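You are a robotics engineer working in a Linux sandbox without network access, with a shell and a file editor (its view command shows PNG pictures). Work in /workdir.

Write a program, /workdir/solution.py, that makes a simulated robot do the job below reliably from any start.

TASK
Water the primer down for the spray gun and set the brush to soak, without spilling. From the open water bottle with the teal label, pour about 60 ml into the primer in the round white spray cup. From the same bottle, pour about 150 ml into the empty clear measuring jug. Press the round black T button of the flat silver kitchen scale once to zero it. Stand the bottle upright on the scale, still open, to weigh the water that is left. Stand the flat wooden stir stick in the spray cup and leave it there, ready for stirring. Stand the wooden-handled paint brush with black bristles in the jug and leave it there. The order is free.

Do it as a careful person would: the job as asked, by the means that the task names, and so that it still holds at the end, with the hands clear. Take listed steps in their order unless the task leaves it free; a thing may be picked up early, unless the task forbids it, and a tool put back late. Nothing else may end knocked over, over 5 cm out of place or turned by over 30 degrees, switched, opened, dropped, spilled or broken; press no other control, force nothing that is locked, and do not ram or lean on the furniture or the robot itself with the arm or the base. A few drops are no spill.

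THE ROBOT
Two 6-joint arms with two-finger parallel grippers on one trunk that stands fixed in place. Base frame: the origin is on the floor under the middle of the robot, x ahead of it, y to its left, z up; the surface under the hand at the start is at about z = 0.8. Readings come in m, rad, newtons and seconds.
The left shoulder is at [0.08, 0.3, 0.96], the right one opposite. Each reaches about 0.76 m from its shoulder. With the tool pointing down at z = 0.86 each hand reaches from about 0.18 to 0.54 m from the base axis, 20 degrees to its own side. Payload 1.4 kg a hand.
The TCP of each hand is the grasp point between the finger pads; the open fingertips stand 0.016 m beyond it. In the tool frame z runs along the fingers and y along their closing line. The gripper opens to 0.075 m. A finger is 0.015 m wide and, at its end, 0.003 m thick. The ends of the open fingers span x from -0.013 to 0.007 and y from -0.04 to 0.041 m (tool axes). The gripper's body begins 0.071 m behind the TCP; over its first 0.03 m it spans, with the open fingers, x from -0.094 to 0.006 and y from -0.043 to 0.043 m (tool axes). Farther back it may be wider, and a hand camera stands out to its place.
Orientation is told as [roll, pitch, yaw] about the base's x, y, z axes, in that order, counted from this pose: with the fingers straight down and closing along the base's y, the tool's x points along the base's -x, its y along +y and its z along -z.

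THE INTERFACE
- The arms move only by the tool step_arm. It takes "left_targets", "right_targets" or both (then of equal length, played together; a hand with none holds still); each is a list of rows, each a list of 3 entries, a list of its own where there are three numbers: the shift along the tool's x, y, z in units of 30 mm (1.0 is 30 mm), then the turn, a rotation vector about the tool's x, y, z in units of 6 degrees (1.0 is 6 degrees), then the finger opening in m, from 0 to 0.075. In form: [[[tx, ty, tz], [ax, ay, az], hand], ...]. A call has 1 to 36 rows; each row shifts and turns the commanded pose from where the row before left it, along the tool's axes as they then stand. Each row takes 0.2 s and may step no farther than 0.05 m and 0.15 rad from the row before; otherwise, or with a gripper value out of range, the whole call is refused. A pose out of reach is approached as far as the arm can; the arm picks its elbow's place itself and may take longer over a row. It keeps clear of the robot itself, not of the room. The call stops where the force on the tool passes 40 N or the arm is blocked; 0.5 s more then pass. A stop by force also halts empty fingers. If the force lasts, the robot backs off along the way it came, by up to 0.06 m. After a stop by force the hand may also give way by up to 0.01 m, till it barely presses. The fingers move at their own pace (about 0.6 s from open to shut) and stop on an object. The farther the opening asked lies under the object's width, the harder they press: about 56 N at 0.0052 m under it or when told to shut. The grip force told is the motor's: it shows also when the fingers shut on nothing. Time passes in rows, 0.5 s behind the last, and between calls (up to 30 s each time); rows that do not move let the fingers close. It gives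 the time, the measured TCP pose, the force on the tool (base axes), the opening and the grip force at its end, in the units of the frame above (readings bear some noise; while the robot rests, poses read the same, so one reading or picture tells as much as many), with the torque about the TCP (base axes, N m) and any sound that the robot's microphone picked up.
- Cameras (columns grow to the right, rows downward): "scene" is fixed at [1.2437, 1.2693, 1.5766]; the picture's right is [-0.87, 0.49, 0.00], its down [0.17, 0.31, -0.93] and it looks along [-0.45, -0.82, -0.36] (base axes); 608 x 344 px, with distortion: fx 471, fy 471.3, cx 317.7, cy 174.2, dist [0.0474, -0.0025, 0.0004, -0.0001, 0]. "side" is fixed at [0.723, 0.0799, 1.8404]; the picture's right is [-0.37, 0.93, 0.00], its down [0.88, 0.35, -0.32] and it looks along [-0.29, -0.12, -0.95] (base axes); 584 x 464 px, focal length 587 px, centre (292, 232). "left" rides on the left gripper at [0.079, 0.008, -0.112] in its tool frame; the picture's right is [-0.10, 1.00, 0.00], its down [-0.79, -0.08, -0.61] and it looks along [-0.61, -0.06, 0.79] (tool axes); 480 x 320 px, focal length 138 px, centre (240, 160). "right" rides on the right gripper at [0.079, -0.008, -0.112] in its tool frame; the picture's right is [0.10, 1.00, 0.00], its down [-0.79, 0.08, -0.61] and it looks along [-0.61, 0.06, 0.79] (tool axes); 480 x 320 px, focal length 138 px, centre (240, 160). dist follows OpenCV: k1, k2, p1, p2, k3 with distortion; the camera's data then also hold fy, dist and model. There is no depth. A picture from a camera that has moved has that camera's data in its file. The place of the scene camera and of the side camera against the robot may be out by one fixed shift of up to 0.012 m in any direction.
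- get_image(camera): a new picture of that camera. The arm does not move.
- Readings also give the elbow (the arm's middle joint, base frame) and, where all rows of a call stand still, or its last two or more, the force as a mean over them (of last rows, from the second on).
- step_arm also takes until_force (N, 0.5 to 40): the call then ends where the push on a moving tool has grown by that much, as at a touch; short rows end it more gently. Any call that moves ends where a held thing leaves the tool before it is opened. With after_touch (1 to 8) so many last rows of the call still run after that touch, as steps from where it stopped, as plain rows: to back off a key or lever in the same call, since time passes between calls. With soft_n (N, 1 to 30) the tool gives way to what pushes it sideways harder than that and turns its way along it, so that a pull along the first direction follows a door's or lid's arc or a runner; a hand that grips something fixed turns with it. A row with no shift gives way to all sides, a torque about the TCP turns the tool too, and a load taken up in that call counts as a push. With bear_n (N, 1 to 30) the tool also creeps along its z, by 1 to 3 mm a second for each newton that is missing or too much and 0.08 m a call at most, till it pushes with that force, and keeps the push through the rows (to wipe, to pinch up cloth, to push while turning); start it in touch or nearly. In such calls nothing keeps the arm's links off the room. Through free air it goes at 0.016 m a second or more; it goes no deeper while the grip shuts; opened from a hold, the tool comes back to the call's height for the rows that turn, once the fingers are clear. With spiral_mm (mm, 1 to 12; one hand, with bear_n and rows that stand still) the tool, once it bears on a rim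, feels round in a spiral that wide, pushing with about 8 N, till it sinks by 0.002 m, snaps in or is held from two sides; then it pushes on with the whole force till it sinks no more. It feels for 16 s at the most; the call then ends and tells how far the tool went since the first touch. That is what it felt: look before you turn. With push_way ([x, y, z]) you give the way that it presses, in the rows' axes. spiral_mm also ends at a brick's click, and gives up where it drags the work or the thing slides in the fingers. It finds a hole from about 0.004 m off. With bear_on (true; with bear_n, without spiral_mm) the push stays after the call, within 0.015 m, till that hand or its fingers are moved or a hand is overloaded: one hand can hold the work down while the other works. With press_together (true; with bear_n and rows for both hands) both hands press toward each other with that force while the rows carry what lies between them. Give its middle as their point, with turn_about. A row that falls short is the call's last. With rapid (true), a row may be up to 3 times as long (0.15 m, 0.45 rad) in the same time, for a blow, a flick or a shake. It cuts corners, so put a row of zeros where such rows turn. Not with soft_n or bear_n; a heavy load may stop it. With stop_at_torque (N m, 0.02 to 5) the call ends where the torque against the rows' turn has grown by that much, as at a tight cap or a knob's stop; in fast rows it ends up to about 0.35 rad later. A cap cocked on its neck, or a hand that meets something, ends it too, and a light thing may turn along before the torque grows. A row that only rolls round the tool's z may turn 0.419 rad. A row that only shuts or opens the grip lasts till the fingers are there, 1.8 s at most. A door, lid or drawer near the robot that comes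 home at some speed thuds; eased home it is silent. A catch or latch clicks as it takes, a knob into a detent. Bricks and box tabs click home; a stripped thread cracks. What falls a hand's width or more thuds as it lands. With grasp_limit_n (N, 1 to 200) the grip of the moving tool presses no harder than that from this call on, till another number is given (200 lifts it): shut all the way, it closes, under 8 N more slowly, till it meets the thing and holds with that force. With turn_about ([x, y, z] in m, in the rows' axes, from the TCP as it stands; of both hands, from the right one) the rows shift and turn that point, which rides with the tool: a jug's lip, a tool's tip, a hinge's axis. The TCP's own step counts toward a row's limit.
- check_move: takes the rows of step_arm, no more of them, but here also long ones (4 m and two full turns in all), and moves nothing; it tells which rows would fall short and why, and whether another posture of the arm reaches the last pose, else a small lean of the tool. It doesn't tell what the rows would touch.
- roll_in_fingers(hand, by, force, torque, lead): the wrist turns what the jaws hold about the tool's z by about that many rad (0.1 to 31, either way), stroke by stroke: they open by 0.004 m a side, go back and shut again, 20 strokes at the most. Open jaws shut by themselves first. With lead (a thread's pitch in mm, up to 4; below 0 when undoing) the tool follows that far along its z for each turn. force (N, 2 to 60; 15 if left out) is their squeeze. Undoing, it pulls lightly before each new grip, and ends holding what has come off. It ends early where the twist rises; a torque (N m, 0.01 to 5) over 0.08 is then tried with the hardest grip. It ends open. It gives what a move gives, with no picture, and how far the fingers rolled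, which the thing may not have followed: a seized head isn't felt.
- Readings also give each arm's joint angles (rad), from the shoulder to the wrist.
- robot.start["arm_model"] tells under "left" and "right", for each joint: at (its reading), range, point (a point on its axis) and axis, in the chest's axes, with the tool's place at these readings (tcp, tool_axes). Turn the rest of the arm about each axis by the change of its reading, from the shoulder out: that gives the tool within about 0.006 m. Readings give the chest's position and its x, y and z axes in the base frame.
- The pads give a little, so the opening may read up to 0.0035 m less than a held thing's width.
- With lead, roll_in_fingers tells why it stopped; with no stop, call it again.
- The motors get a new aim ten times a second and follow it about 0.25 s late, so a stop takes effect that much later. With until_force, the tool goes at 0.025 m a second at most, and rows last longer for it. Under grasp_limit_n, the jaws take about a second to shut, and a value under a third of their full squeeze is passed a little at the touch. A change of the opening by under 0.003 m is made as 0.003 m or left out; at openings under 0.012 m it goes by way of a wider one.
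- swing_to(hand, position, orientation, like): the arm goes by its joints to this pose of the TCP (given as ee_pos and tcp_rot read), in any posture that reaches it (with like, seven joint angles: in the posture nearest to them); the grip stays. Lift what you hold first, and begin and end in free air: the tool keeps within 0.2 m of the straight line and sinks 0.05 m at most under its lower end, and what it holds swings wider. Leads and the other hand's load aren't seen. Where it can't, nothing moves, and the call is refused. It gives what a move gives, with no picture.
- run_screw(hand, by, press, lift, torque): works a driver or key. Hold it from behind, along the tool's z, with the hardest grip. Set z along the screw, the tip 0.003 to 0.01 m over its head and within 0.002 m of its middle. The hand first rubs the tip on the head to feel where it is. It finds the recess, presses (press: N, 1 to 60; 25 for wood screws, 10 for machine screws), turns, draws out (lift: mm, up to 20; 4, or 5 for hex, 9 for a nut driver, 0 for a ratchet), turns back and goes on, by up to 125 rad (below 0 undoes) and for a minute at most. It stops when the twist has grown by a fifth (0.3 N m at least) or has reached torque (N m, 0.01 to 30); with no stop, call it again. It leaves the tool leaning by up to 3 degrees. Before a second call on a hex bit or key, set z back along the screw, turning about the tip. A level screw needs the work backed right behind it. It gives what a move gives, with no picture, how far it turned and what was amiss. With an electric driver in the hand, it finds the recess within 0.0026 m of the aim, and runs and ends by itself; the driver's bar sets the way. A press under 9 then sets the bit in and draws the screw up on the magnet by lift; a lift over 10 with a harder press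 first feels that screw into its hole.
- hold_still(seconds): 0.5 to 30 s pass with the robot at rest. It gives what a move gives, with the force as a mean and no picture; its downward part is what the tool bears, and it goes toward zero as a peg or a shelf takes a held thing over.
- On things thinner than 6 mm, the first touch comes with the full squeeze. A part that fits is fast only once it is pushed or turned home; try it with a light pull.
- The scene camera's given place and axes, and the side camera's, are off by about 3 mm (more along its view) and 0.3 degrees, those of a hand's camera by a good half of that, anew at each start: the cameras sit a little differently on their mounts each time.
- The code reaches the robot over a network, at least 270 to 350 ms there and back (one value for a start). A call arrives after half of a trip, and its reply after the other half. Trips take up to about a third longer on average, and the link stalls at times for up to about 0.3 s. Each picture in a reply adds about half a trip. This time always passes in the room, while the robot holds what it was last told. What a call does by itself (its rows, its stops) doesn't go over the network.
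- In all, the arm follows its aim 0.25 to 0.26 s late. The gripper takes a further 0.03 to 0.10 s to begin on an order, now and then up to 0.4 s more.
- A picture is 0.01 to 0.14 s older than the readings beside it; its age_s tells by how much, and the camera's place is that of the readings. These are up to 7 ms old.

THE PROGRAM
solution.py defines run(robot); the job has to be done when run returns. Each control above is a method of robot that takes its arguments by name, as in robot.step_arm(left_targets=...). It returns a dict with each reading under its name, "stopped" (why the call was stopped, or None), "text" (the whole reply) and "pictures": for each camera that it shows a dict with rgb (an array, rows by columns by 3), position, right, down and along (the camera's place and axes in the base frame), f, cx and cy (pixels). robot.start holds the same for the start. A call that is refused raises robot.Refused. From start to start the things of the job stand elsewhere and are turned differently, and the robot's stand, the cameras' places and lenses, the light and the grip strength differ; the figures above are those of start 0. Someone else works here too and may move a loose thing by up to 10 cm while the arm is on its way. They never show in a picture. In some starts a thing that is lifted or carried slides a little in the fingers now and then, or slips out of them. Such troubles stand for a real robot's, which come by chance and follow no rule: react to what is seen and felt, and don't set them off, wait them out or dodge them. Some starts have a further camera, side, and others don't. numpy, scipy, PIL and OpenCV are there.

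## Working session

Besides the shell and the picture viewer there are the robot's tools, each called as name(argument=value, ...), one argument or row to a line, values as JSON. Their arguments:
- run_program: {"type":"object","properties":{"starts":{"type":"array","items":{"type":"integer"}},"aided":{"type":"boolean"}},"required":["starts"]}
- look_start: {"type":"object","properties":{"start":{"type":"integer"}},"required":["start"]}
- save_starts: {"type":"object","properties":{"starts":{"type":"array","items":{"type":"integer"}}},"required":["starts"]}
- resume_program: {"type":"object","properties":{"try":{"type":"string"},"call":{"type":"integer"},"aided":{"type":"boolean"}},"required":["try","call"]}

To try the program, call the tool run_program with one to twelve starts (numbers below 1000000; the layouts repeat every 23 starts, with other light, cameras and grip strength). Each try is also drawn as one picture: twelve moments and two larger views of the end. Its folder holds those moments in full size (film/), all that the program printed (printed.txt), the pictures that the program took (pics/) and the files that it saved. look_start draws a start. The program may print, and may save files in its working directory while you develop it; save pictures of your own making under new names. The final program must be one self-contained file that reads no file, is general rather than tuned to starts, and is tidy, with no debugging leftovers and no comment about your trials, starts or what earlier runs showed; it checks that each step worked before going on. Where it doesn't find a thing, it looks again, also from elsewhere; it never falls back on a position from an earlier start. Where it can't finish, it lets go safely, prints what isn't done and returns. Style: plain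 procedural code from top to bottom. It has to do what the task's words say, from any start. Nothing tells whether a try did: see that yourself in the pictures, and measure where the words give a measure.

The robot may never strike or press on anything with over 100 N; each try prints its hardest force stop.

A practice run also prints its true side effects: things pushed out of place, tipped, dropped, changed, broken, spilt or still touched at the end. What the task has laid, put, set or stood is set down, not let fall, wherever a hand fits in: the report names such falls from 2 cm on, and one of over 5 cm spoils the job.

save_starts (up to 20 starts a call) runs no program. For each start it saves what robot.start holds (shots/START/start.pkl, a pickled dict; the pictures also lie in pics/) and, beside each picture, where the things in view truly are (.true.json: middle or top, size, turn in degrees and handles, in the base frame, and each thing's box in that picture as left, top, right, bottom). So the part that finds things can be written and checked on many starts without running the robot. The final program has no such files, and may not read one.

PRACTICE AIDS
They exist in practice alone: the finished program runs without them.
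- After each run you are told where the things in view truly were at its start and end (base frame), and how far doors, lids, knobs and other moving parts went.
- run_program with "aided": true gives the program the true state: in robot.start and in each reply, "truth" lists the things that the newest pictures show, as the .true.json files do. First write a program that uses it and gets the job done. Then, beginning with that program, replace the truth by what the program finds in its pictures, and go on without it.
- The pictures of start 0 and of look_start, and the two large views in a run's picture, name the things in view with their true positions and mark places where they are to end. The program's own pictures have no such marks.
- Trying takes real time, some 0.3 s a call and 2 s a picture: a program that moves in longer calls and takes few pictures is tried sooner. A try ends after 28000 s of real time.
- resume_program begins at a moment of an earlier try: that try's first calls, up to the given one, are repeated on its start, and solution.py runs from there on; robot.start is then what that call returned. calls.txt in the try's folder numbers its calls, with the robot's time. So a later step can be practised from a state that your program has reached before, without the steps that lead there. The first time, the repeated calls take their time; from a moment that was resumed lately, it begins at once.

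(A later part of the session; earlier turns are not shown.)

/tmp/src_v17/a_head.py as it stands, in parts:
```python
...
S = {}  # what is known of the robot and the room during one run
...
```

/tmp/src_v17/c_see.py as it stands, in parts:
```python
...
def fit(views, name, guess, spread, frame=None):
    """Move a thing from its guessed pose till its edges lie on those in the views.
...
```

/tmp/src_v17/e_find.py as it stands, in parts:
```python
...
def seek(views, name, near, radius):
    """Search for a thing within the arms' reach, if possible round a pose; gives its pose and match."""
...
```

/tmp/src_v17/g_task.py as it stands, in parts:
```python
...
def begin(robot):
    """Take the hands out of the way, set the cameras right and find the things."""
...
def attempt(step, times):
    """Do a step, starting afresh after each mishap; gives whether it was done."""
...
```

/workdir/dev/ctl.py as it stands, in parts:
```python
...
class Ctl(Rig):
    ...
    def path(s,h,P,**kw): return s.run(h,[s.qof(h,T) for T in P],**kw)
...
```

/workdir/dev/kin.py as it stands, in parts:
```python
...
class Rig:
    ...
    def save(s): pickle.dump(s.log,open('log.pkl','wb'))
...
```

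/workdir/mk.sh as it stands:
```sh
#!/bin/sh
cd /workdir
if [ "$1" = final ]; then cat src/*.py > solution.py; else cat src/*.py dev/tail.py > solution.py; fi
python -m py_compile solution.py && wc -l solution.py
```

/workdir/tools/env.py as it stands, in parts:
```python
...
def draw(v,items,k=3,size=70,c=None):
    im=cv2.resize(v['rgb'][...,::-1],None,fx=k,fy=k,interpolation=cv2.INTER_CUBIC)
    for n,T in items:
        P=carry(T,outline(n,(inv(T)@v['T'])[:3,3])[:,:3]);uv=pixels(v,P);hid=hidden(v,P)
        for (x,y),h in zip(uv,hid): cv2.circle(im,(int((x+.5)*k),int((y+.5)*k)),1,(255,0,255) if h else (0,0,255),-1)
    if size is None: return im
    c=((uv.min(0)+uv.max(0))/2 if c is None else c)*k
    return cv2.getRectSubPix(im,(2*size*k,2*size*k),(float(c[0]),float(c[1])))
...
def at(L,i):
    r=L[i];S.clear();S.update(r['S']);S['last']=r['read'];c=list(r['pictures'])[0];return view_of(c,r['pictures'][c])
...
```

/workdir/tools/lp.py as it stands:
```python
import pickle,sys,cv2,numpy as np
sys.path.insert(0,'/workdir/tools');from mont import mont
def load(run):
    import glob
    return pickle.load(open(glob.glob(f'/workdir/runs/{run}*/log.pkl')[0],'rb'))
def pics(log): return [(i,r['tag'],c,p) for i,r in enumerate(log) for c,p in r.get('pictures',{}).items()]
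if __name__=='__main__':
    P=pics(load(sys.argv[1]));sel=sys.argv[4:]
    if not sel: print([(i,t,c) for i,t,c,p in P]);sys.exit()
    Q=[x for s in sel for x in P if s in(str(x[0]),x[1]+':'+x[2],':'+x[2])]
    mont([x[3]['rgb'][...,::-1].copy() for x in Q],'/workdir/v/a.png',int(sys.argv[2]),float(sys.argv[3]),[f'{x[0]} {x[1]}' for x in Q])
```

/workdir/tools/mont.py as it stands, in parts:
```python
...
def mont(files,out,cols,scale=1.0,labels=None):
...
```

```bash
cd /workdir && cat tools/env.py; cat tools/mont.py | head -30; ls -t tools | head -8; cat tools/$(ls -t tools | head -1); python - <<'E'
from PIL import Image
r='runs/067_start6032/pics/'
ims=[Image.open(r+n+'.png').convert('RGB') for n in ('011_side','015_side','021_side','025_side','038_side','043_side')]
W,H=ims[0].size
m=Image.new('RGB',(W*3,H*2))
for i,im in enumerate(ims): m.paste(im,(i%3*W,i//3*H))
m.save('/tmp/m.png')
ims=[Image.open(r+n+'.png').convert('RGB') for n in ('012_scene','016_scene','022_scene','026_scene','039_scene','044_scene')]
W,H=ims[0].size
m=Image.new('RGB',(W*3,H*2))
for i,im in enumerate(ims): m.paste(im,(i%3*W,i//3*H))
m.save('/tmp/m2.png')
E
```

```text
import sys,os,glob,pickle,json,time
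sys.path[:0]=['/workdir/tools']
import numpy as np,cv2
from mont import mont
from summ import truth
from lp import load,pics
np.set_printoptions(linewidth=200,suppress=True,precision=3)
G={}
exec(compile(''.join(open(f).read() for f in sorted(glob.glob(os.environ.get('SRC','/workdir/src')+'/*.py'))),'/workdir/all.py','exec'),G)
open('/workdir/all.py','w').write(''.join(open(f).read() for f in sorted(glob.glob(os.environ.get('SRC','/workdir/src')+'/*.py'))))
globals().update({k:v for k,v in G.items() if not k.startswith('__') and k not in('load',)})
def start(s): return pickle.load(open(f'/workdir/shots/{s}/start.pkl','rb'))
STARTS=sorted(int(x) for x in os.listdir('/workdir/shots'))
NAME={'bottle':'water bottle','cup':'spray cup','jug':'measuring jug','scale':'kitchen scale','stick':'stir stick','brush':'paint brush'}
def rawview(p):
    v=dict(p);R=np.stack([p['right'],p['down'],p['along']],1);U,_,V=np.linalg.svd(R);T=shift(*p['position']);T[:3,:3]=U@V;v['T']=T;v['robot']=np.zeros((0,4));v['loads']=[];return v
def tpose(t,n):
    T=shift(t['centre'][0],t['centre'][1],t['foot_top_z'][0])@turn(z=t['yaw']*DEG)
    if n=='jug': T=T@shift(x=-.0135)
    return T
def draw(v,items,k=3,size=70,c=None):
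    im=cv2.resize(v['rgb'][...,::-1],None,fx=k,fy=k,interpolation=cv2.INTER_CUBIC)
    for n,T in items:
        P=carry(T,outline(n,(inv(T)@v['T'])[:3,3])[:,:3]);uv=pixels(v,P);hid=hidden(v,P)
        for (x,y),h in zip(uv,hid): cv2.circle(im,(int((x+.5)*k),int((y+.5)*k)),1,(255,0,255) if h else (0,0,255),-1)
    if size is None: return im
    c=((uv.min(0)+uv.max(0))/2 if c is None else c)*k
    return cv2.getRectSubPix(im,(2*size*k,2*size*k),(float(c[0]),float(c[1])))
def setup(d,side=True):
    S.clear();S.update(last=d,fixed={c:np.eye(4) for c in (('side','scene') if side else ('scene',))},things={},match={},filled={},origin=np.zeros(3),poured=dict(jug=0,cup=0))
    for h in HANDS:
        S[h]=dict(offset=np.zeros(3),skew=np.zeros(6),grip=np.eye(4),sure=False,way=np.zeros(6),load=0.,gap=.075,holds=None);adopt(h)
def ready(s):
    d=start(s);setup(d);a,S['fixed'],off,S['origin']=pickle.load(open(f'/workdir/v/cal_{s}.pkl','rb'))
    for h in HANDS: S[h].update(a[h])
    T=truth(s);return {c:view_of(c,p) for c,p in d['pictures'].items()},{n:shift(*off)@tpose(T[NAME[n]],n) for n in NAME if NAME[n] in T}
def at(L,i):
    r=L[i];S.clear();S.update(r['S']);S['last']=r['read'];c=list(r['pictures'])[0];return view_of(c,r['pictures'][c])
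def tru(L,i,n):
    r=next(r for r in L if r['S'].get('things') and 'cup' in r['S']['things'] and 'spray cup' in r['tr'])
    W=np.mean([r['S']['things'][k][:3,3]-tpose(r['tr'][NAME[k]],k)[:3,3] for k in('cup','scale','stick')],0)*(1,1,0)
    return shift(*W)@tpose(L[i]['tr'][NAME[n]],n)
import cv2,numpy as np,sys
def mont(files,out,cols,scale=1.0,labels=None):
    ims=[cv2.imread(f) if isinstance(f,str) else f for f in files]
    ims=[cv2.resize(i,None,fx=scale,fy=scale,interpolation=cv2.INTER_CUBIC if scale>1 else cv2.INTER_AREA) for i in ims]
    h=max(i.shape[0] for i in ims);w=max(i.shape[1] for i in ims)
    rows=(len(ims)+cols-1)//cols
    M=np.zeros((rows*h,cols*w,3),np.uint8)
    for k,i in enumerate(ims):
        M[k//cols*h:k//cols*h+i.shape[0],k%cols*w:k%cols*w+i.shape[1]]=i
        if labels: cv2.putText(M,str(labels[k]),(k%cols*w+4,k//cols*h+18),0,0.6,(0,255,255),2)
    cv2.imwrite(out,M)
if __name__=='__main__':
    mont(sys.argv[4:],sys.argv[1],int(sys.argv[2]),float(sys.argv[3]),[f.split('/')[-1][:-4] if 'shots' not in f else f.split('/')[1] for f in sys.argv[4:]])
a11.py
a10.py
a9.py
s5.py
s4.py
s3.py
s2.py
s1.py
import re,glob,numpy as np
from itertools import groupby
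res={}
for f in sorted(glob.glob('/workdir/runs/0[56]*/out.txt')):
    if int(f.split('/')[3][:3])<55: continue
    rows=[]
    for l in open(f):
        m=re.match(r'\s*fit (\w+) (\S+) q=([-\d.]+) .*vs truth \[(.*?)\] tilt',l)
        rows.append(((m[1],m[2]),float(m[3]),np.array(m[4].split(),float)) if m else (None,0,0))
    for k,g in groupby(rows,key=lambda r:r[0]):
        g=list(g)
        if k is None or len(g) not in (9,10): continue
        base=g[-9];c=g[-7::2]
        old=base
        for x in c:
            if x[1]>old[1]+.06: old=x
        new=base;bar=base[1]
        for pair in (c[:2],c[2:]):
            x=max(pair,key=lambda r:r[1])
            if x[1]>bar+.06:new=x
            bar=max(bar,x[1])
        eo,en=np.linalg.norm(old[2]),np.linalg.norm(new[2])
        res.setdefault(k[0],[]).append((eo,en))
        if abs(eo-en)>6: print(f.split('/')[3],k,round(eo),round(en),base[1],[(x[1],round(np.linalg.norm(x[2]))) for x in c])
for k,v in res.items():
    v=np.array(v);print(k,len(v),v.mean(0).round(1),(v>20).sum(0))
```

View /tmp/m.png

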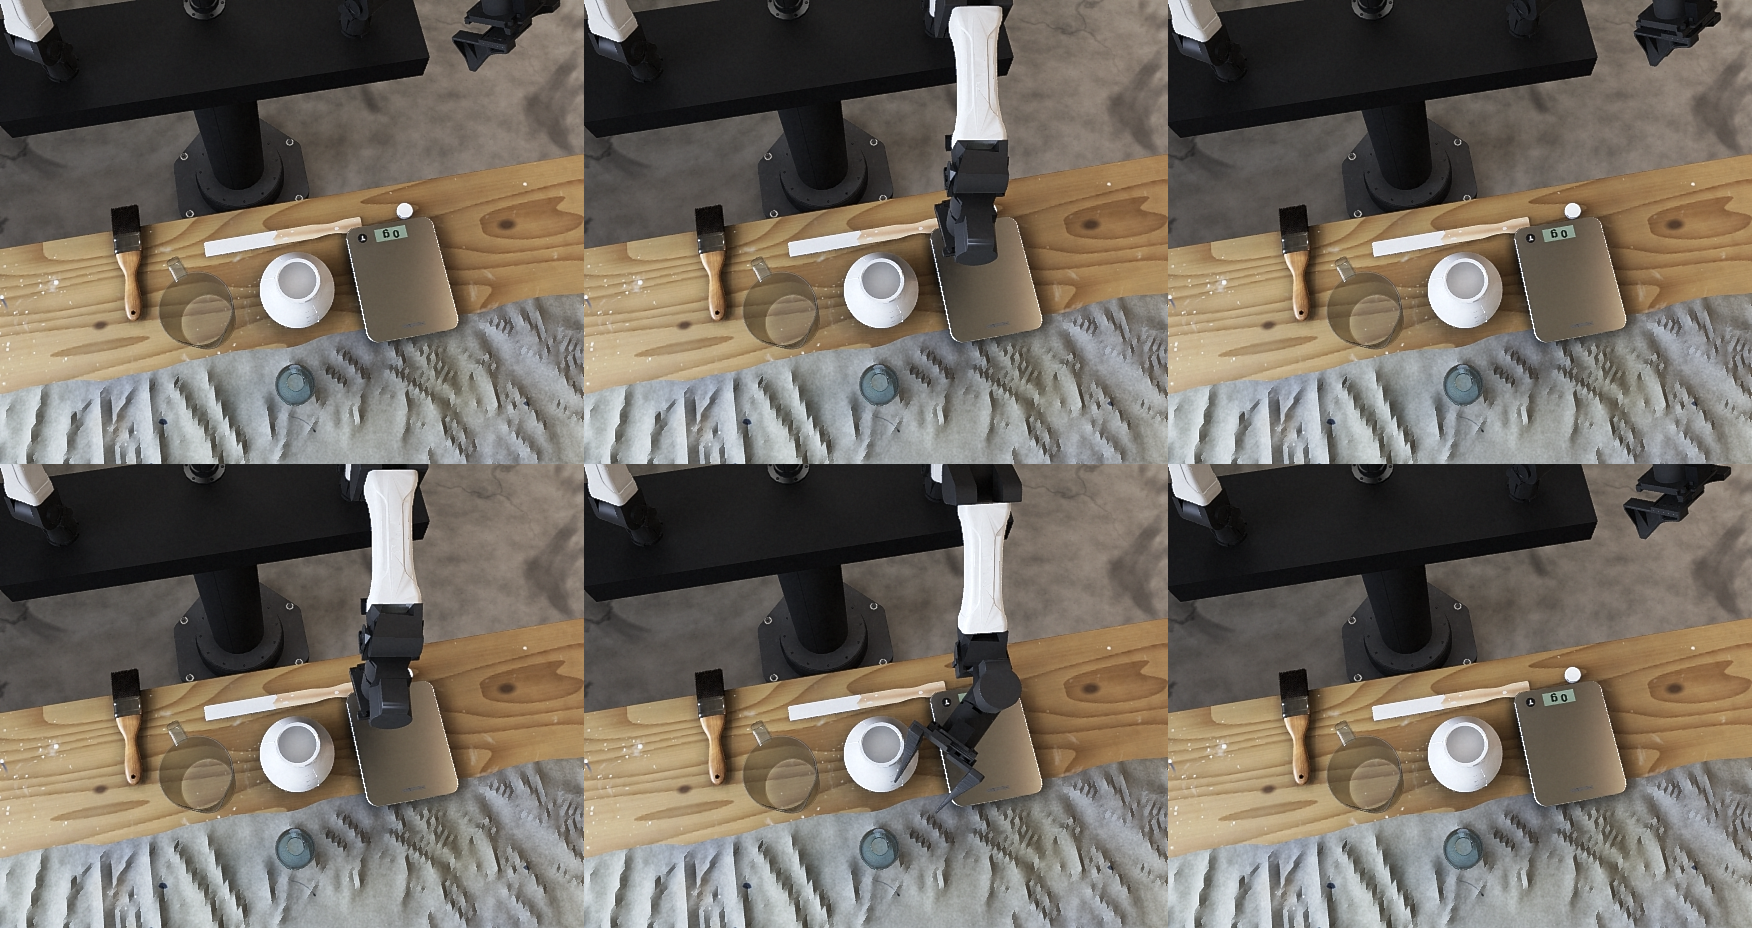

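```bash
cd /workdir && cat dev/tail.py; cat tools/lp.py; cat dev/resume_5511.txt; ls src
```

```text
# ================= development logging only =================
import pickle as _pk, os as _os, time as _time, traceback as _tb, copy as _copy
_NAME={'bottle':'water bottle','cup':'spray cup','jug':'measuring jug','scale':'kitchen scale','stick':'stir stick','brush':'paint brush'}
_L=[];_TR={};_O=open('out.txt','w');_T0=_time.time();_D=[0]
np.set_printoptions(linewidth=200,suppress=True,precision=3)
def _say(*a): print(' '*_D[0]+' '.join(str(x) for x in a),file=_O,flush=True)
def _snap(): return _copy.deepcopy({k:v for k,v in S.items() if k not in('robot','reference','last')})
class _Robot:
    Refused=Exception
    def __init__(s,r):
        s.r=r;s.Refused=r.Refused;s.start=r.start
        if _os.path.exists('/workdir/dev/noside'): s.start={**r.start,'pictures':{k:v for k,v in r.start['pictures'].items() if k!='side'}}
        s.note('start',{},r.start)
    def note(s,k,kw,r):
        for t in r.get('truth',[]): _TR[t['name']]=t
        _L.append({**r,'tag':k,'kw':{a:b for a,b in kw.items() if 'targets' not in a},'S':_snap(),'read':{a:b for a,b in S.get('last',r).items() if a not in('pictures','truth')},'tr':dict(_TR)})
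        x=[l for l in r['text'].split('\n') if l and not l.startswith(('t:','left_','right_','chest','left joints allow','right joints allow','taken'))]
        if x and k!='start': _say('!',len(_L)-1,x)
        return r
    def __getattr__(s,k): return lambda **kw:s.note(k,kw,getattr(s.r,k)(**kw))
def _mm(v): return (np.asarray(v)*1e3).round().astype(int)
def _wrap(name,after=None,indent=False):
    f=globals()[name]
    def g(*a,**k):
        if indent: _say(f'> {name}',*[x if isinstance(x,str) else round(x,3) for x in a if isinstance(x,(str,float))],f'#{len(_L)} t={S.get("last",{}).get("t")} real={_time.time()-_T0:.0f}');_D[0]+=1
        try: r=f(*a,**k)
        except Trouble as e:
            if indent: _say('TROUBLE',e)
            raise
        finally:
            if indent: _D[0]-=1
        if after: after(r,*a,**k)
        return r
    globals()[name]=g
def _cen(name,P): return carry(P,[(0,0,{'bottle':.1,'cup':.06,'jug':.073}.get(name) or THICK[name]/2)])[0]
def _fit(r,views,name,guess,spread,frame=None):
    if name=='all': _say(f'fit all q={r[1]:.2f}');return
    if _Q: _Q[-1].append((name,r));return
    o=f'fit {name} {"+".join(str(v["cam"]) for v in views)} q={r[1]:.2f} w={r[2]:.0f} moved {_mm(_cen(name,r[0])-_cen(name,guess))} {(untwist(inv(guess)@r[0])[3:]/DEG).round(1)}'
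    t=_TR.get(_NAME[name])
    if t: o+=f' | vs truth {_mm(_cen(name,r[0])-t["centre"])} tilt {tilt_of(r[0])/DEG:.1f}/{t["tilt"]}'
    _say(o)
_Q=[]
_wrap('fit',_fit)
_survey=survey
def survey(views):
    _Q.append([])
    try: r=_survey(views)
    finally: F=_Q.pop()
    o='survey'
    for n in SURE:
        f=[x[1] for x in F if x[0]==n]
        if f:
            o+=f' {n[:3]} {f[0][1]:.2f}/{f[0][2]:.0f}'+(f'>{max(x[1] for x in f):.2f}' if len(f)>1 else '')
            t=_TR.get(_NAME[n])
            if t and n in S['things'] and n!='jug': o+=str(_mm(_cen(n,S['things'][n])-t['centre'])[:2])
    _say(o,r or '');return r
def _v(r,camera,picture): r['cam']=f'{camera}{len(_L)-1}'
_wrap('view_of',_v)
_wrap('calibrate',lambda r,h,*a:_say('cal',h,r,_mm(S[h]['offset']),(S[h]['skew'][3:]/DEG).round(1),f'q={_R[0]:.2f}'))
_R=[0]
_wrap('register',lambda r,*a,**k:(_R.__setitem__(0,r[1]),_say('reg',a[0].get('cam'),f'q={r[1]:.2f}',_mm((r[0]-a[0]['T'])[:3,3]),(untwist(r[0]@inv(a[0]['T']))[3:]/DEG).round(1))))
_wrap('cheapest',lambda r,*a,**k:_say('plan',r[0].round(3) if len(r[0])<9 else 'bent',f'cost {r[1]:.2f}'))
def _fol(r,h,path,*a,**k):
    e=tool(h)@inv(target(h))
    _say(f'  {h[0]} #{len(_L)-1} n={len(path)} at',target(h)[:3,3].round(3),'err',_mm(tool(h)[:3,3]-target(h)[:3,3]),(untwist(e)[3:]/DEG).round(1),'op',opening(h),S['last'][h+'_gripper_force'],'F',S['last'][h+'_contact_force'])
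_wrap('follow',_fol)
_wrap('read_display',lambda r,*a:_say('display',r))
_wrap('weigh',lambda r,*a:_say('WEIGH',S['grams'],S['poured'],'bias',round(S.get('bias',0)/DEG,2)))
_wrap('pour',lambda r,*a:_say('POURED',S['pouring']))
if _os.path.exists('/workdir/dev/dry'): zero_scale=share_water=lambda:None
if _os.path.exists('/workdir/dev/wet'): stand_in=lambda *a:None
for _n in ('begin','zero_scale','read_scale','take_bottle','fetch_bottle','stand_bottle','pour','pick','take_flat','stand_in','park','recover','seek','lay','drag','put_back','lookout'):
    if _n in globals(): _wrap(_n,indent=_n!='seek')
_run=run
def run(robot):
    try: _run(_Robot(robot));fixed_views()
    except Exception: _say(_tb.format_exc());print(_tb.format_exc()[-300:])
    finally:
        _say('END',S.get('poured'),S.get('grams'),'t',S['last']['t'],'real',round(_time.time()-_T0),'calls',len(_L));pass
        _pk.dump(_L,open('log.pkl','wb'))
def _restore(robot,name,i):
    import glob
    L=_pk.load(open(glob.glob(f'/workdir/runs/{name}*/log.pkl')[0],'rb'))
    r=next(r for r in L if r['tag']=='get_image');S.clear();S.update(_copy.deepcopy(r['S']));S['last']=r['read']
    c=list(r['pictures'])[0];b=view_of(c,r['pictures'][c])
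    S.update(_copy.deepcopy(L[i]['S']));S.update(reference=b,robot=robot,last=robot.start);return L
if _os.path.exists('/workdir/dev/resume.py'): exec(open('/workdir/dev/resume.py').read())
import pickle,sys,cv2,numpy as np
sys.path.insert(0,'/workdir/tools');from mont import mont
def load(run):
    import glob
    return pickle.load(open(glob.glob(f'/workdir/runs/{run}*/log.pkl')[0],'rb'))
def pics(log): return [(i,r['tag'],c,p) for i,r in enumerate(log) for c,p in r.get('pictures',{}).items()]
if __name__=='__main__':
    P=pics(load(sys.argv[1]));sel=sys.argv[4:]
    if not sel: print([(i,t,c) for i,t,c,p in P]);sys.exit()
    Q=[x for s in sel for x in P if s in(str(x[0]),x[1]+':'+x[2],':'+x[2])]
    mont([x[3]['rgb'][...,::-1].copy() for x in Q],'/workdir/v/a.png',int(sys.argv[2]),float(sys.argv[3]),[f'{x[0]} {x[1]}' for x in Q])
def _run(robot):
    L=_restore(robot,'054_start5511',326)
    now=dict(S);i=next(i for i,r in enumerate(L) if len(r['S'].get('things',{}))==6)
    S['things']=_copy.deepcopy(L[i]['S']['things']);S['poured']=dict(jug=0,cup=0)
    for sw in (.06,.02,.01): settle(S['reference'],sw)
    S.update(things=now['things'],poured=now['poured'])
    recover()
    print(attempt(lambda:stand_in('stick','cup'),4))
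a_head.py
b_arm.py
c_see.py
d_reg.py
e_find.py
f_plan.py
g_task.py
```

View /tmp/m2.png

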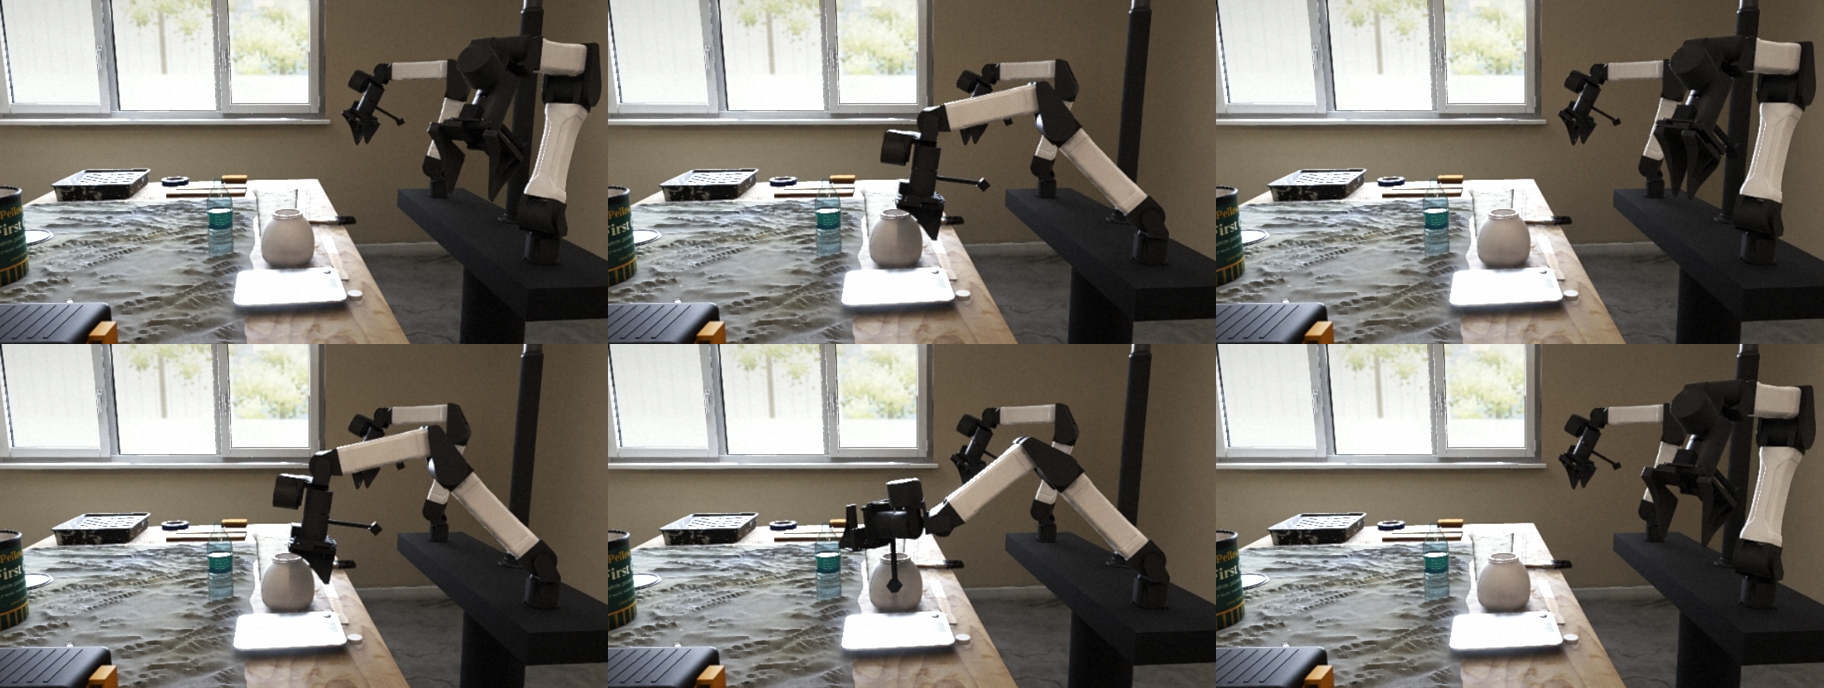

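```bash
cd /workdir && cat > dev/resume.py <<'E'
def _run(robot):
    begin(robot)
    attempt(zero_scale,3)
    attempt(take_bottle,2)
E
./mk.sh
```

```text
1835 solution.py
```

run_program(
  starts=[6032],
  aided=true,
)

```text
start 6032: the program ran to its end; ended at 128 s after 40 calls; force stops 0; side effects: none; picture: runs/068_start6032/film.png
truly, at the start (base frame, m): kitchen scale tare button middle [0.504, 0.225, 0.819], slid to -0.0 (shut 0.0, open 0.002); water bottle middle [0.75, 0.052, 0.9], turned -29.0 degrees; spray cup middle [0.585, 0.085, 0.859], turned 93.0 degrees; measuring jug middle [0.593, -0.089, 0.872], turned -161.0 degrees; kitchen scale pan top [0.608, 0.28, 0.818], turned -90.0 degrees; stir stick middle [0.47, 0.08, 0.802], turned -90.0 degrees; paint brush middle [0.469, -0.215, 0.808], turned -180.0 degrees; water bottle cap middle [0.46, 0.32, 0.805], turned -90.0 degrees; kitchen scale middle [0.59, 0.28, 0.809], turned -90.0 degrees
truly, at the end (base frame, m): kitchen scale tare button middle [0.504, 0.225, 0.819], slid to -0.0 (shut 0.0, open 0.002); water bottle middle [0.75, 0.052, 0.9], turned -29.0 degrees; spray cup middle [0.585, 0.085, 0.859], turned 93.0 degrees; measuring jug middle [0.593, -0.089, 0.872], turned -161.0 degrees; kitchen scale pan top [0.608, 0.28, 0.818], turned -90.0 degrees; stir stick middle [0.47, 0.08, 0.802], turned -90.0 degrees; paint brush middle [0.469, -0.215, 0.808], turned -180.0 degrees; kitchen scale middle [0.59, 0.28, 0.809], turned -90.0 degrees; water bottle cap middle [0.46, 0.32, 0.805], turned -90.0 degrees; dust sheet middle [1.075, 0.05, 0.8], its own corners [[0.675, 0.67, 0.8], [0.675, -0.57, 0.8], [1.475, -0.57, 0.8], [1.475, 0.67, 0.8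]], 100% lying open
truly, parts that move: kitchen scale tare button slides from 0 (shut) to 2 (open) mm: -0 at the start, -0 to 2 on the way, -0 at the end
Mishap: the scale has been moved
Mishap: the scale has been moved
Mishap: the scale has been moved
```

```bash
cd /workdir && cut -c1-260 runs/068_start6032/out.txt | grep -v '^ *\(l\|r\) #' | head -70
```

```text
> begin #1 t=None real=0
 > park left #2 t=2.3 real=2
  plan bent cost 0.28
 > park right #5 t=10.1 real=9
  plan bent cost 0.27
 reg scene8 q=0.22 [3 1 4] [-0.3 -0.1 -0.1]
 reg left0 q=0.29 [-5 -3 -1] [ 0.3 -0.7 -1.2]
 cal left None [-7 -6  0] [-0.7  0.3  1.2] q=0.29
 reg right0 q=0.30 [ 6 -3 -4] [ 2.5  3.2 -2. ]
 cal right None [ 13  -9 -10] [3.2 2.6 1.9] q=0.30
 survey sca 0.55/120>0.55[-4 -8] bot 0.39/172>0.39[-5 -7] cup 0.49/134>0.49[-3 -7] jug 0.45/176>0.45 sti 0.82/137>0.82[-3 -7] bru 0.56/120>0.56[-3 -5] ['scale', 'bottle', 'cup', 'jug', 'stick', 'brush']
> zero_scale #11 t=15.1 real=43
 plan [-0.001  1.42 ] cost 0.35
 survey sca 0.48/79>0.54[-4 13] bot 0.39/172[-5 -7] cup 0.51/123[-3 -7] jug 0.46/166 sti 0.84/118[-3 -6] bru 0.63/101[-3 -5] ['scale']
 TROUBLE the scale has been moved
> recover #14 t=45.0 real=73
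 plan [0. 0.] cost 0.00
 > park left #15 t=52.4 real=79
 plan [0. 0.] cost 0.00
 > park right #17 t=57.8 real=85
 survey sca 0.45/121>0.55[-3 -8] bot 0.39/172>0.39[-5 -7] cup 0.49/134>0.49[-3 -7] jug 0.45/176>0.45 sti 0.82/137>0.82[-3 -7] bru 0.56/120>0.56[-3 -5] ['scale']
> zero_scale #19 t=57.8 real=96
 plan [-0.001  1.42 ] cost 0.35
 survey sca 0.49/79[-4 -8] bot 0.39/172[-5 -7] cup 0.51/123[-3 -7] jug 0.46/166 sti 0.85/117[-3 -6] bru 0.63/100[-3 -5] 
 reg left22 q=0.49 [-1  0  0] [0.3 0.4 0.1]
 cal left None [-7 -6  0] [-0.3  0.5  1.2] q=0.49
 fit scale left22 q=0.89 w=67 moved [0 0 0] [ 0.   0.  -0.8] | vs truth [-5 -9  0] tilt 0.0/0
 reg left24 q=0.44 [-1 -1  1] [ 0.1  0.1 -0.2]
 cal left None [-7 -8  1] [-0.2  0.6  1.3] q=0.44
 fit scale left24 q=0.85 w=66 moved [ 0 -2  0] [ 0.   0.  -0.4] | vs truth [ -5 -11   0] tilt 0.0/0
 ! 26 ['heard: click']
> take_bottle #29 t=89.1 real=132
 plan [-0.793  0.131  0.125] cost 11.41
 plan [-0.793  0.131  0.125] cost 11.41
 plan bent cost 0.13
 survey sca 0.43/83>0.58[-4 14] bot 0.40/169[-5 -7] cup 0.45/118[-3 -7] jug 0.52/146 sti 0.82/137[-3 -7] bru 0.56/115[-3 -5] ['scale']
 TROUBLE the scale has been moved
> recover #32 t=95.1 real=143
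 plan [0. 0.] cost 0.00
 > park left #32 t=95.1 real=143
 plan [0. 0.] cost 0.00
 > park right #34 t=106.2 real=154
 survey sca 0.45/121>0.54[-4 -8] bot 0.39/172>0.39[-5 -7] cup 0.49/134>0.49[-3 -7] jug 0.45/176>0.45 sti 0.82/137>0.82[-3 -7] bru 0.56/120>0.56[-3 -5] ['scale']
> take_bottle #36 t=106.2 real=164
 plan [-0.793  0.131  0.125] cost 11.40
 plan [-0.793  0.131  0.125] cost 11.40
 survey sca 0.44/82>0.58[-4 13] bot 0.39/169[-5 -7] cup 0.45/117[-3 -7] jug 0.53/146 sti 0.82/137[-3 -7] bru 0.56/115[-3 -5] ['scale']
 TROUBLE the scale has been moved
END {'jug': 0, 'cup': 0} None t 122.2 real 189 calls 41
```

```bash
cd /workdir && cat > tools/a12.py <<'E'
from env import *
L=load('068_start6032')
idx=[i for i,r in enumerate(L) if r['tag']=='get_image']
print(idx)
def views(i): 
    return [at(L,i),at(L,i+1)]
V=views(30);T=S['things']['scale']
F,m=seek(V,'scale',T,.16)
print(T[:3,3],F[:3,3],m)
ims=[]
for P in (T,F):
    print([np.round(fit([v],'scale',P,np.zeros(6)+1e-5)[1:],2) for v in V])
    for v in V: ims.append(draw(v,[('scale',P)],4,80))
mont(ims,'/tmp/m.png',2)
E
python tools/a12.py; grep -n "left the tool" -r runs/067_start6035/calls.txt runs/067_start6035/printed.txt; ls runs/067_start6035/film; sed -n 1,5p runs/067_start6035/calls.txt; ls runs/067_start6035/pics/*.png | xargs -n1 basename | tr '\n' ' '
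```

```text
[7, 8, 9, 10, 12, 13, 17, 18, 20, 21, 22, 24, 30, 31, 34, 35, 37, 38, 39, 40]
[0.585 0.269 0.8  ] [0.586 0.294 0.8  ] 0.5846567729196159
[array([ 0.51, 36.12]), array([ 0.05, 48.74])]
[array([ 0.4, 21.6]), array([ 0.67, 49.85])]
runs/067_start6035/printed.txt:1:Mishap: the arm was stopped: stopped in row 15 (left hand): the held thing left the tool; the commanded pose is now the measured one
runs/067_start6035/printed.txt:2:Mishap: the arm was stopped: stopped in row 9 (right hand): the held thing left the tool; the commanded pose is now the measured one
00_0s.png
01_73s.png
02_121s.png
03_211s.png
04_347s.png
05_475s.png
06_539s.png
07_649s.png
08_776s.png
09_866s.png
10_900s.png
11_930s.png
1 2.3 s step_arm
2 6.7 s step_arm
3 7.8 s swing_to
4 10.3 s step_arm
5 14.6 s step_arm
000_left.png 000_right.png 000_scene.png 000_side.png 009_side.png 010_scene.png 011_side.png 012_scene.png 015_side.png 016_scene.png 017_left.png 019_left.png 028_side.png 029_scene.png 030_left.png 032_left.png 040_side.png 041_scene.png 045_side.png 046_scene.png 056_left.png 059_side.png 060_scene.png 061_left.png 063_left.png 071_side.png 072_scene.png 077_side.png 078_scene.png 086_left.png 088_side.png 089_scene.png 090_left.png 092_left.png 099_side.png 100_scene.png 102_side.png 103_scene.png 111_side.png 112_scene.png 119_left.png 121_side.png 122_scene.png 123_left.png 125_left.png 132_side.png 133_scene.png 135_side.png 136_scene.png 141_side.png 142_scene.png 149_left.png 151_side.png 152_scene.png 153_left.png 155_left.png 161_side.png 162_scene.png 167_side.png 168_scene.png 170_side.png 171_scene.png 172_left.png 174_left.png 180_side.png 181_scene.png 184_side.png 185_scene.png 192_left.png 195_side.png 196_scene.png 197_left.png 199_left.png 205_side.png 206_scene.png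 209_side.png 210_scene.png 215_side.png 216_scene.png 222_left.png 225_side.png 226_scene.png 227_left.png 229_left.png 235_side.png 236_scene.png 239_side.png 240_scene.png 244_side.png 245_scene.png 251_left.png 253_side.png 254_scene.png 255_left.png 257_left.png 263_side.png 264_scene.png 267_side.png 268_scene.png 273_side.png 274_scene.png 280_left.png 285_side.png 286_scene.png 287_right.png 289_right.png 295_right.png 298_side.png 299_scene.png 300_right.png 302_side.png 303_scene.png 312_side.png 313_scene.png 315_side.png 316_scene.png 317_right.png 319_right.png 325_right.png 334_side.png 335_scene.png 336_right.png 338_right.png 347_side.png 348_scene.png 350_side.png 351_scene.png 352_right.png 354_right.png 360_right.png 363_side.png 364_scene.png 365_right.png 367_side.png 368_scene.png 377_side.png 378_scene.png 379_side.png 380_scene.png 
```

View /tmp/m.png

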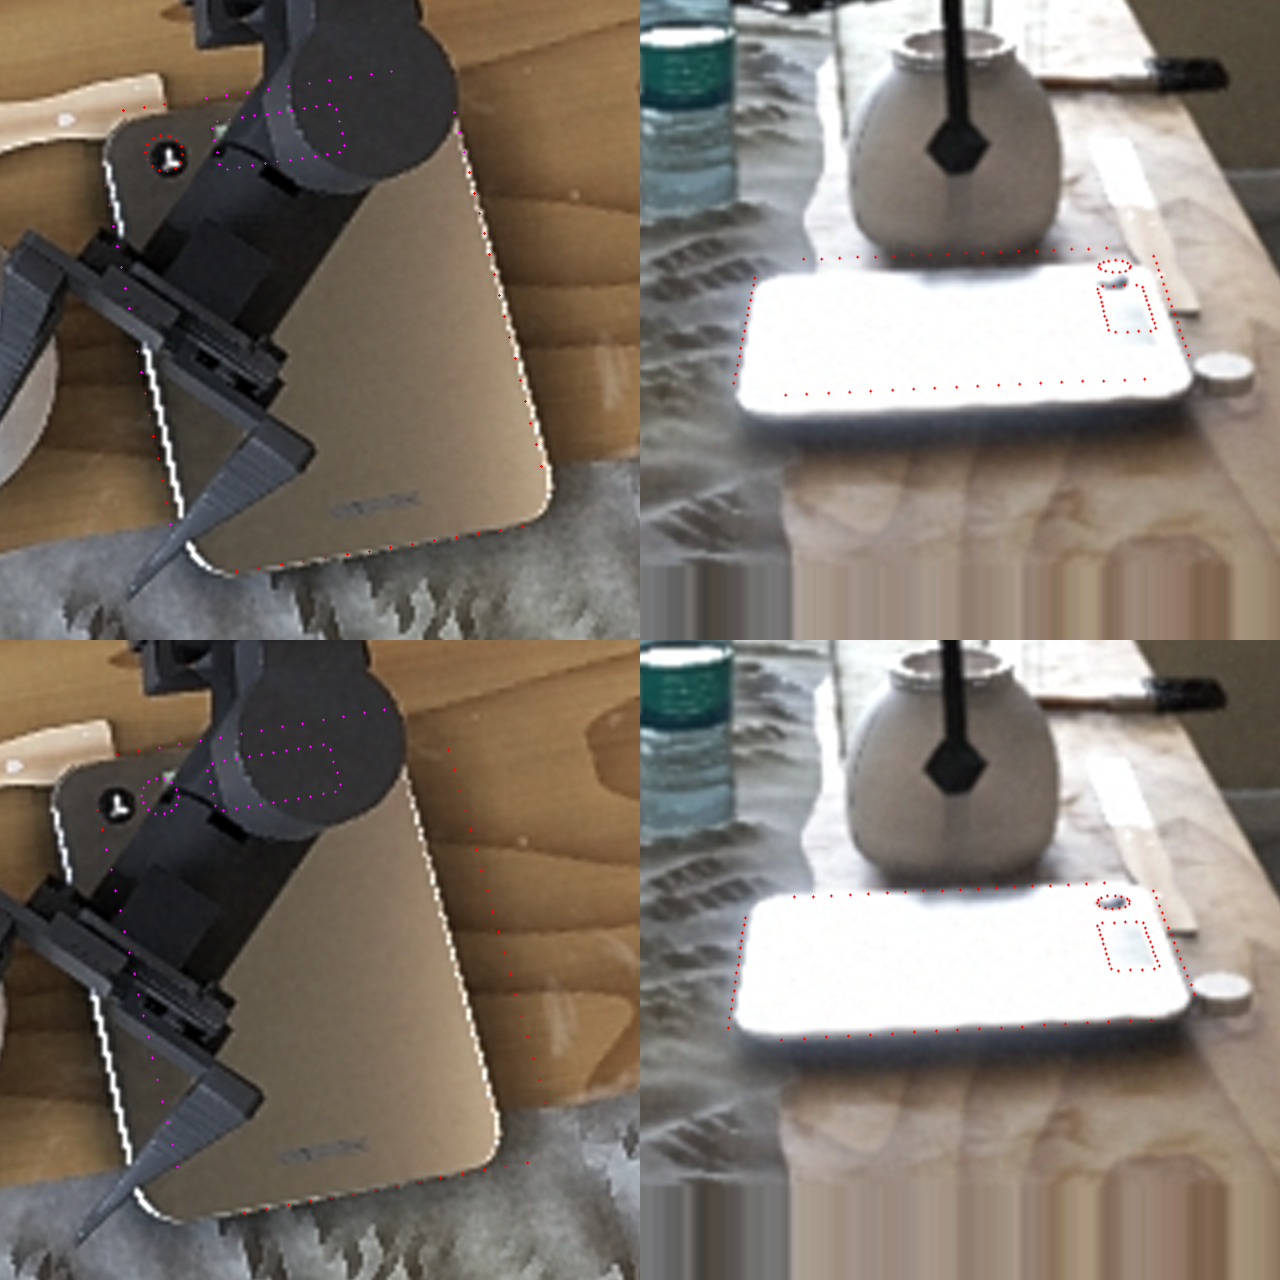

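View /workdir/runs/067_start6035/film.png

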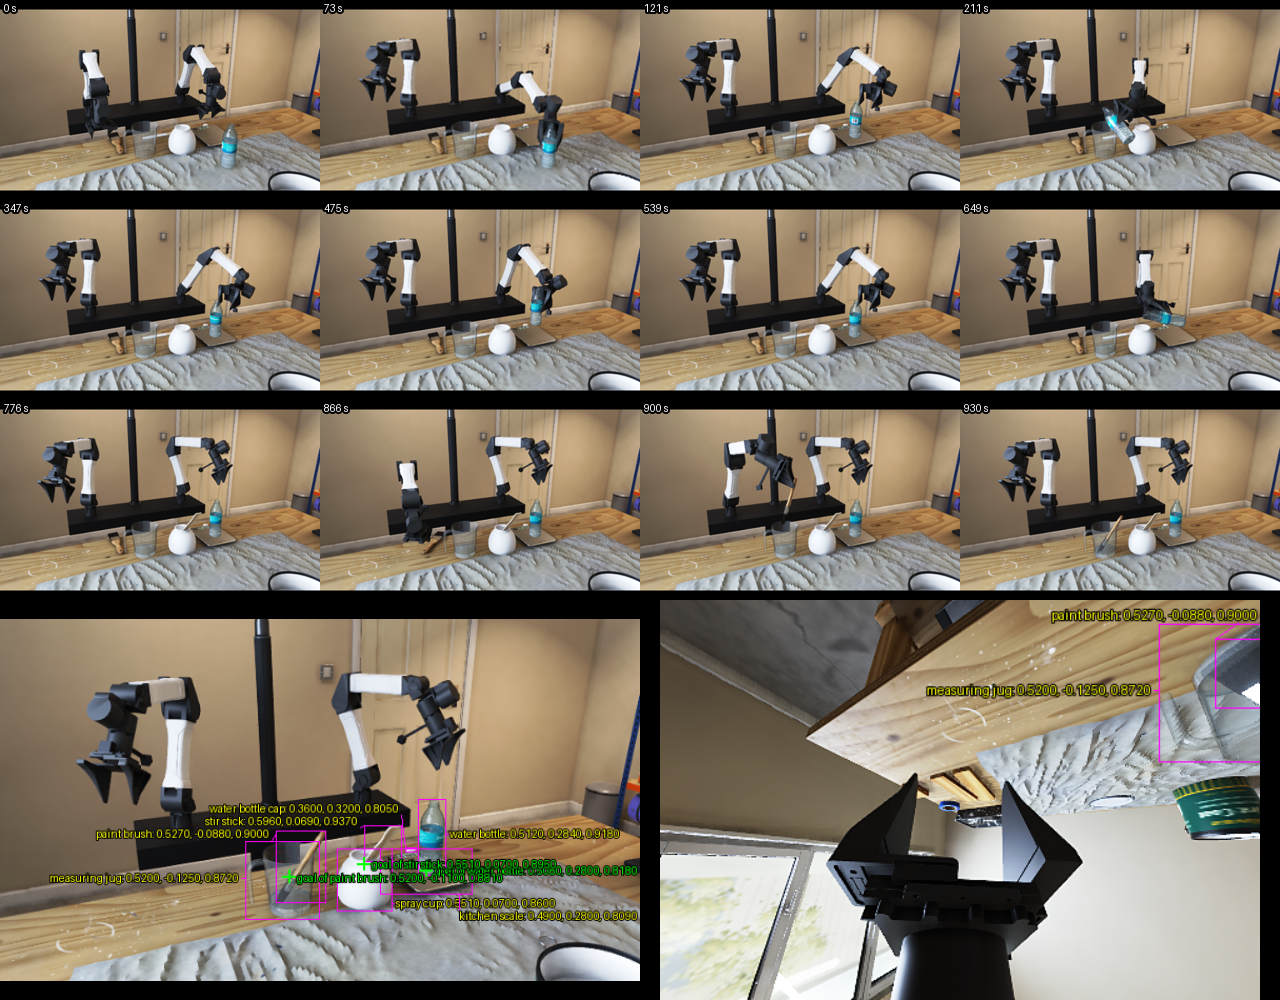

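```bash
cd /workdir && nproc && ls -d runs/*/log.pkl | wc -l && ls shots | wc -l && cat > tools/a13.py <<'E'
from env import *
from multiprocessing import Pool
import copy
def one(f):
    try:
        L=pickle.load(open(f,'rb'))
    except Exception: return None
    idx=[i for i,r in enumerate(L) if r['tag']=='get_image'][:4]
    if [list(L[i]['pictures'])[0] for i in idx]!=['side','scene','side','scene'] or idx[0]>8: return None
    if 'spray cup' not in L[idx[3]]['tr']: return None
    if 'side' not in L[idx[3]]['S']['fixed']: return None
    keep=[{k:L[i][k] for k in ('S','read','pictures','tr')} for i in idx]
    pickle.dump(keep,open('/tmp/beg/'+f.split('/')[3].split('start')[1]+'.pkl','wb'))
os.makedirs('/tmp/beg',exist_ok=True)
F=[f for f in sorted(glob.glob('/workdir/runs/*/log.pkl')) if int(f.split('/')[3][:3])>=44]
with Pool(4) as p: p.map(one,F,1)
print(len(os.listdir('/tmp/beg')))
E
timeout 500 python tools/a13.py
python - <<'E'
import sys;sys.path.insert(0,'/workdir/tools')
from mont import mont
import cv2
r='/workdir/runs/067_start6035/pics/'
N=['152_scene','162_scene','168_scene','171_scene','151_side','161_side','167_side','170_side']
mont([r+n+'.png' for n in N],'/tmp/m.png',4,.8,N)
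E
sed -n 138,160p runs/067_start6035/calls.txt
```

```text
2
257
120
75
138 371.5 s step_arm
139 376.6 s step_arm
140 377.7 s swing_to
141 378.4 s get_image
142 379.0 s get_image
143 393.2 s step_arm
144 393.6 s get_image
145 394.1 s get_image
146 395.5 s get_image
147 398.4 s step_arm
148 398.9 s get_image
149 401.7 s step_arm
150 403.8 s step_arm
151 405.2 s step_arm
152 407.1 s step_arm
153 409.8 s step_arm
154 410.2 s get_image
155 410.7 s get_image
156 420.6 s step_arm
157 425.9 s step_arm
158 426.3 s get_image
159 426.8 s get_image
160 432.0 s step_arm
```

View /tmp/m.png

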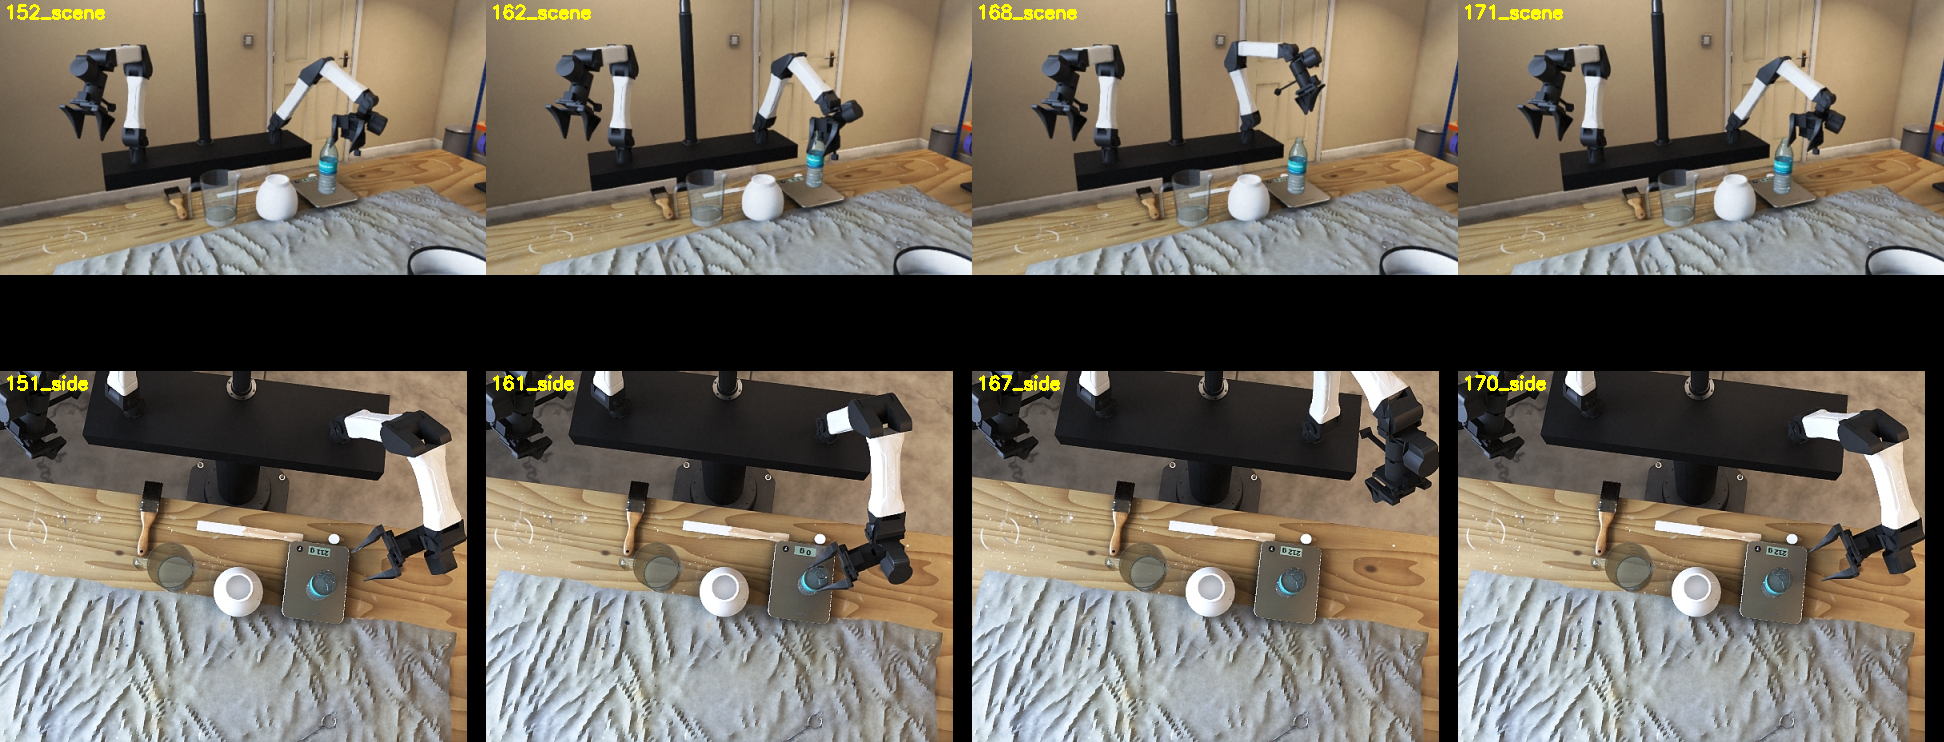

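```bash
cd /workdir && sed -n 122,140p runs/067_start6035/calls.txt; python - <<'E'
import sys;sys.path.insert(0,'/workdir/tools')
from mont import mont
import cv2
r='/workdir/runs/067_start6035/pics/'
N=['152_scene','162_scene','168_scene','181_scene']
mont([cv2.imread(r+n+'.png')[110:270,360:490] for n in N],'/tmp/m.png',4,3.6,N)
E
grep -l "dropped" runs/*/*.txt 2>/dev/null | head; cat runs/067_start6035/pics/162_scene.json
```

```text
122 336.8 s step_arm
123 337.1 s get_image
124 346.4 s step_arm
125 346.7 s get_image
126 347.2 s get_image
127 348.6 s get_image
128 351.6 s step_arm
129 351.9 s get_image
130 354.6 s step_arm
131 356.7 s step_arm
132 358.1 s step_arm
133 360.0 s step_arm
134 362.7 s step_arm
135 363.1 s get_image
136 363.6 s get_image
137 370.2 s step_arm
138 371.5 s step_arm
139 376.6 s step_arm
140 377.7 s swing_to
{"position": [1.5185, -0.4203, 1.4173], "right": [0.3886, 0.9214, 0.0], "down": [0.3003, -0.1267, -0.9454], "along": [-0.8711, 0.3674, -0.3259], "f": 471.0, "cx": 317.7, "cy": 174.2, "fy": 471.3, "dist": [0.0474, -0.0025, 0.0004, -0.0001, 0], "model": "radial", "age_s": 0.038}
```

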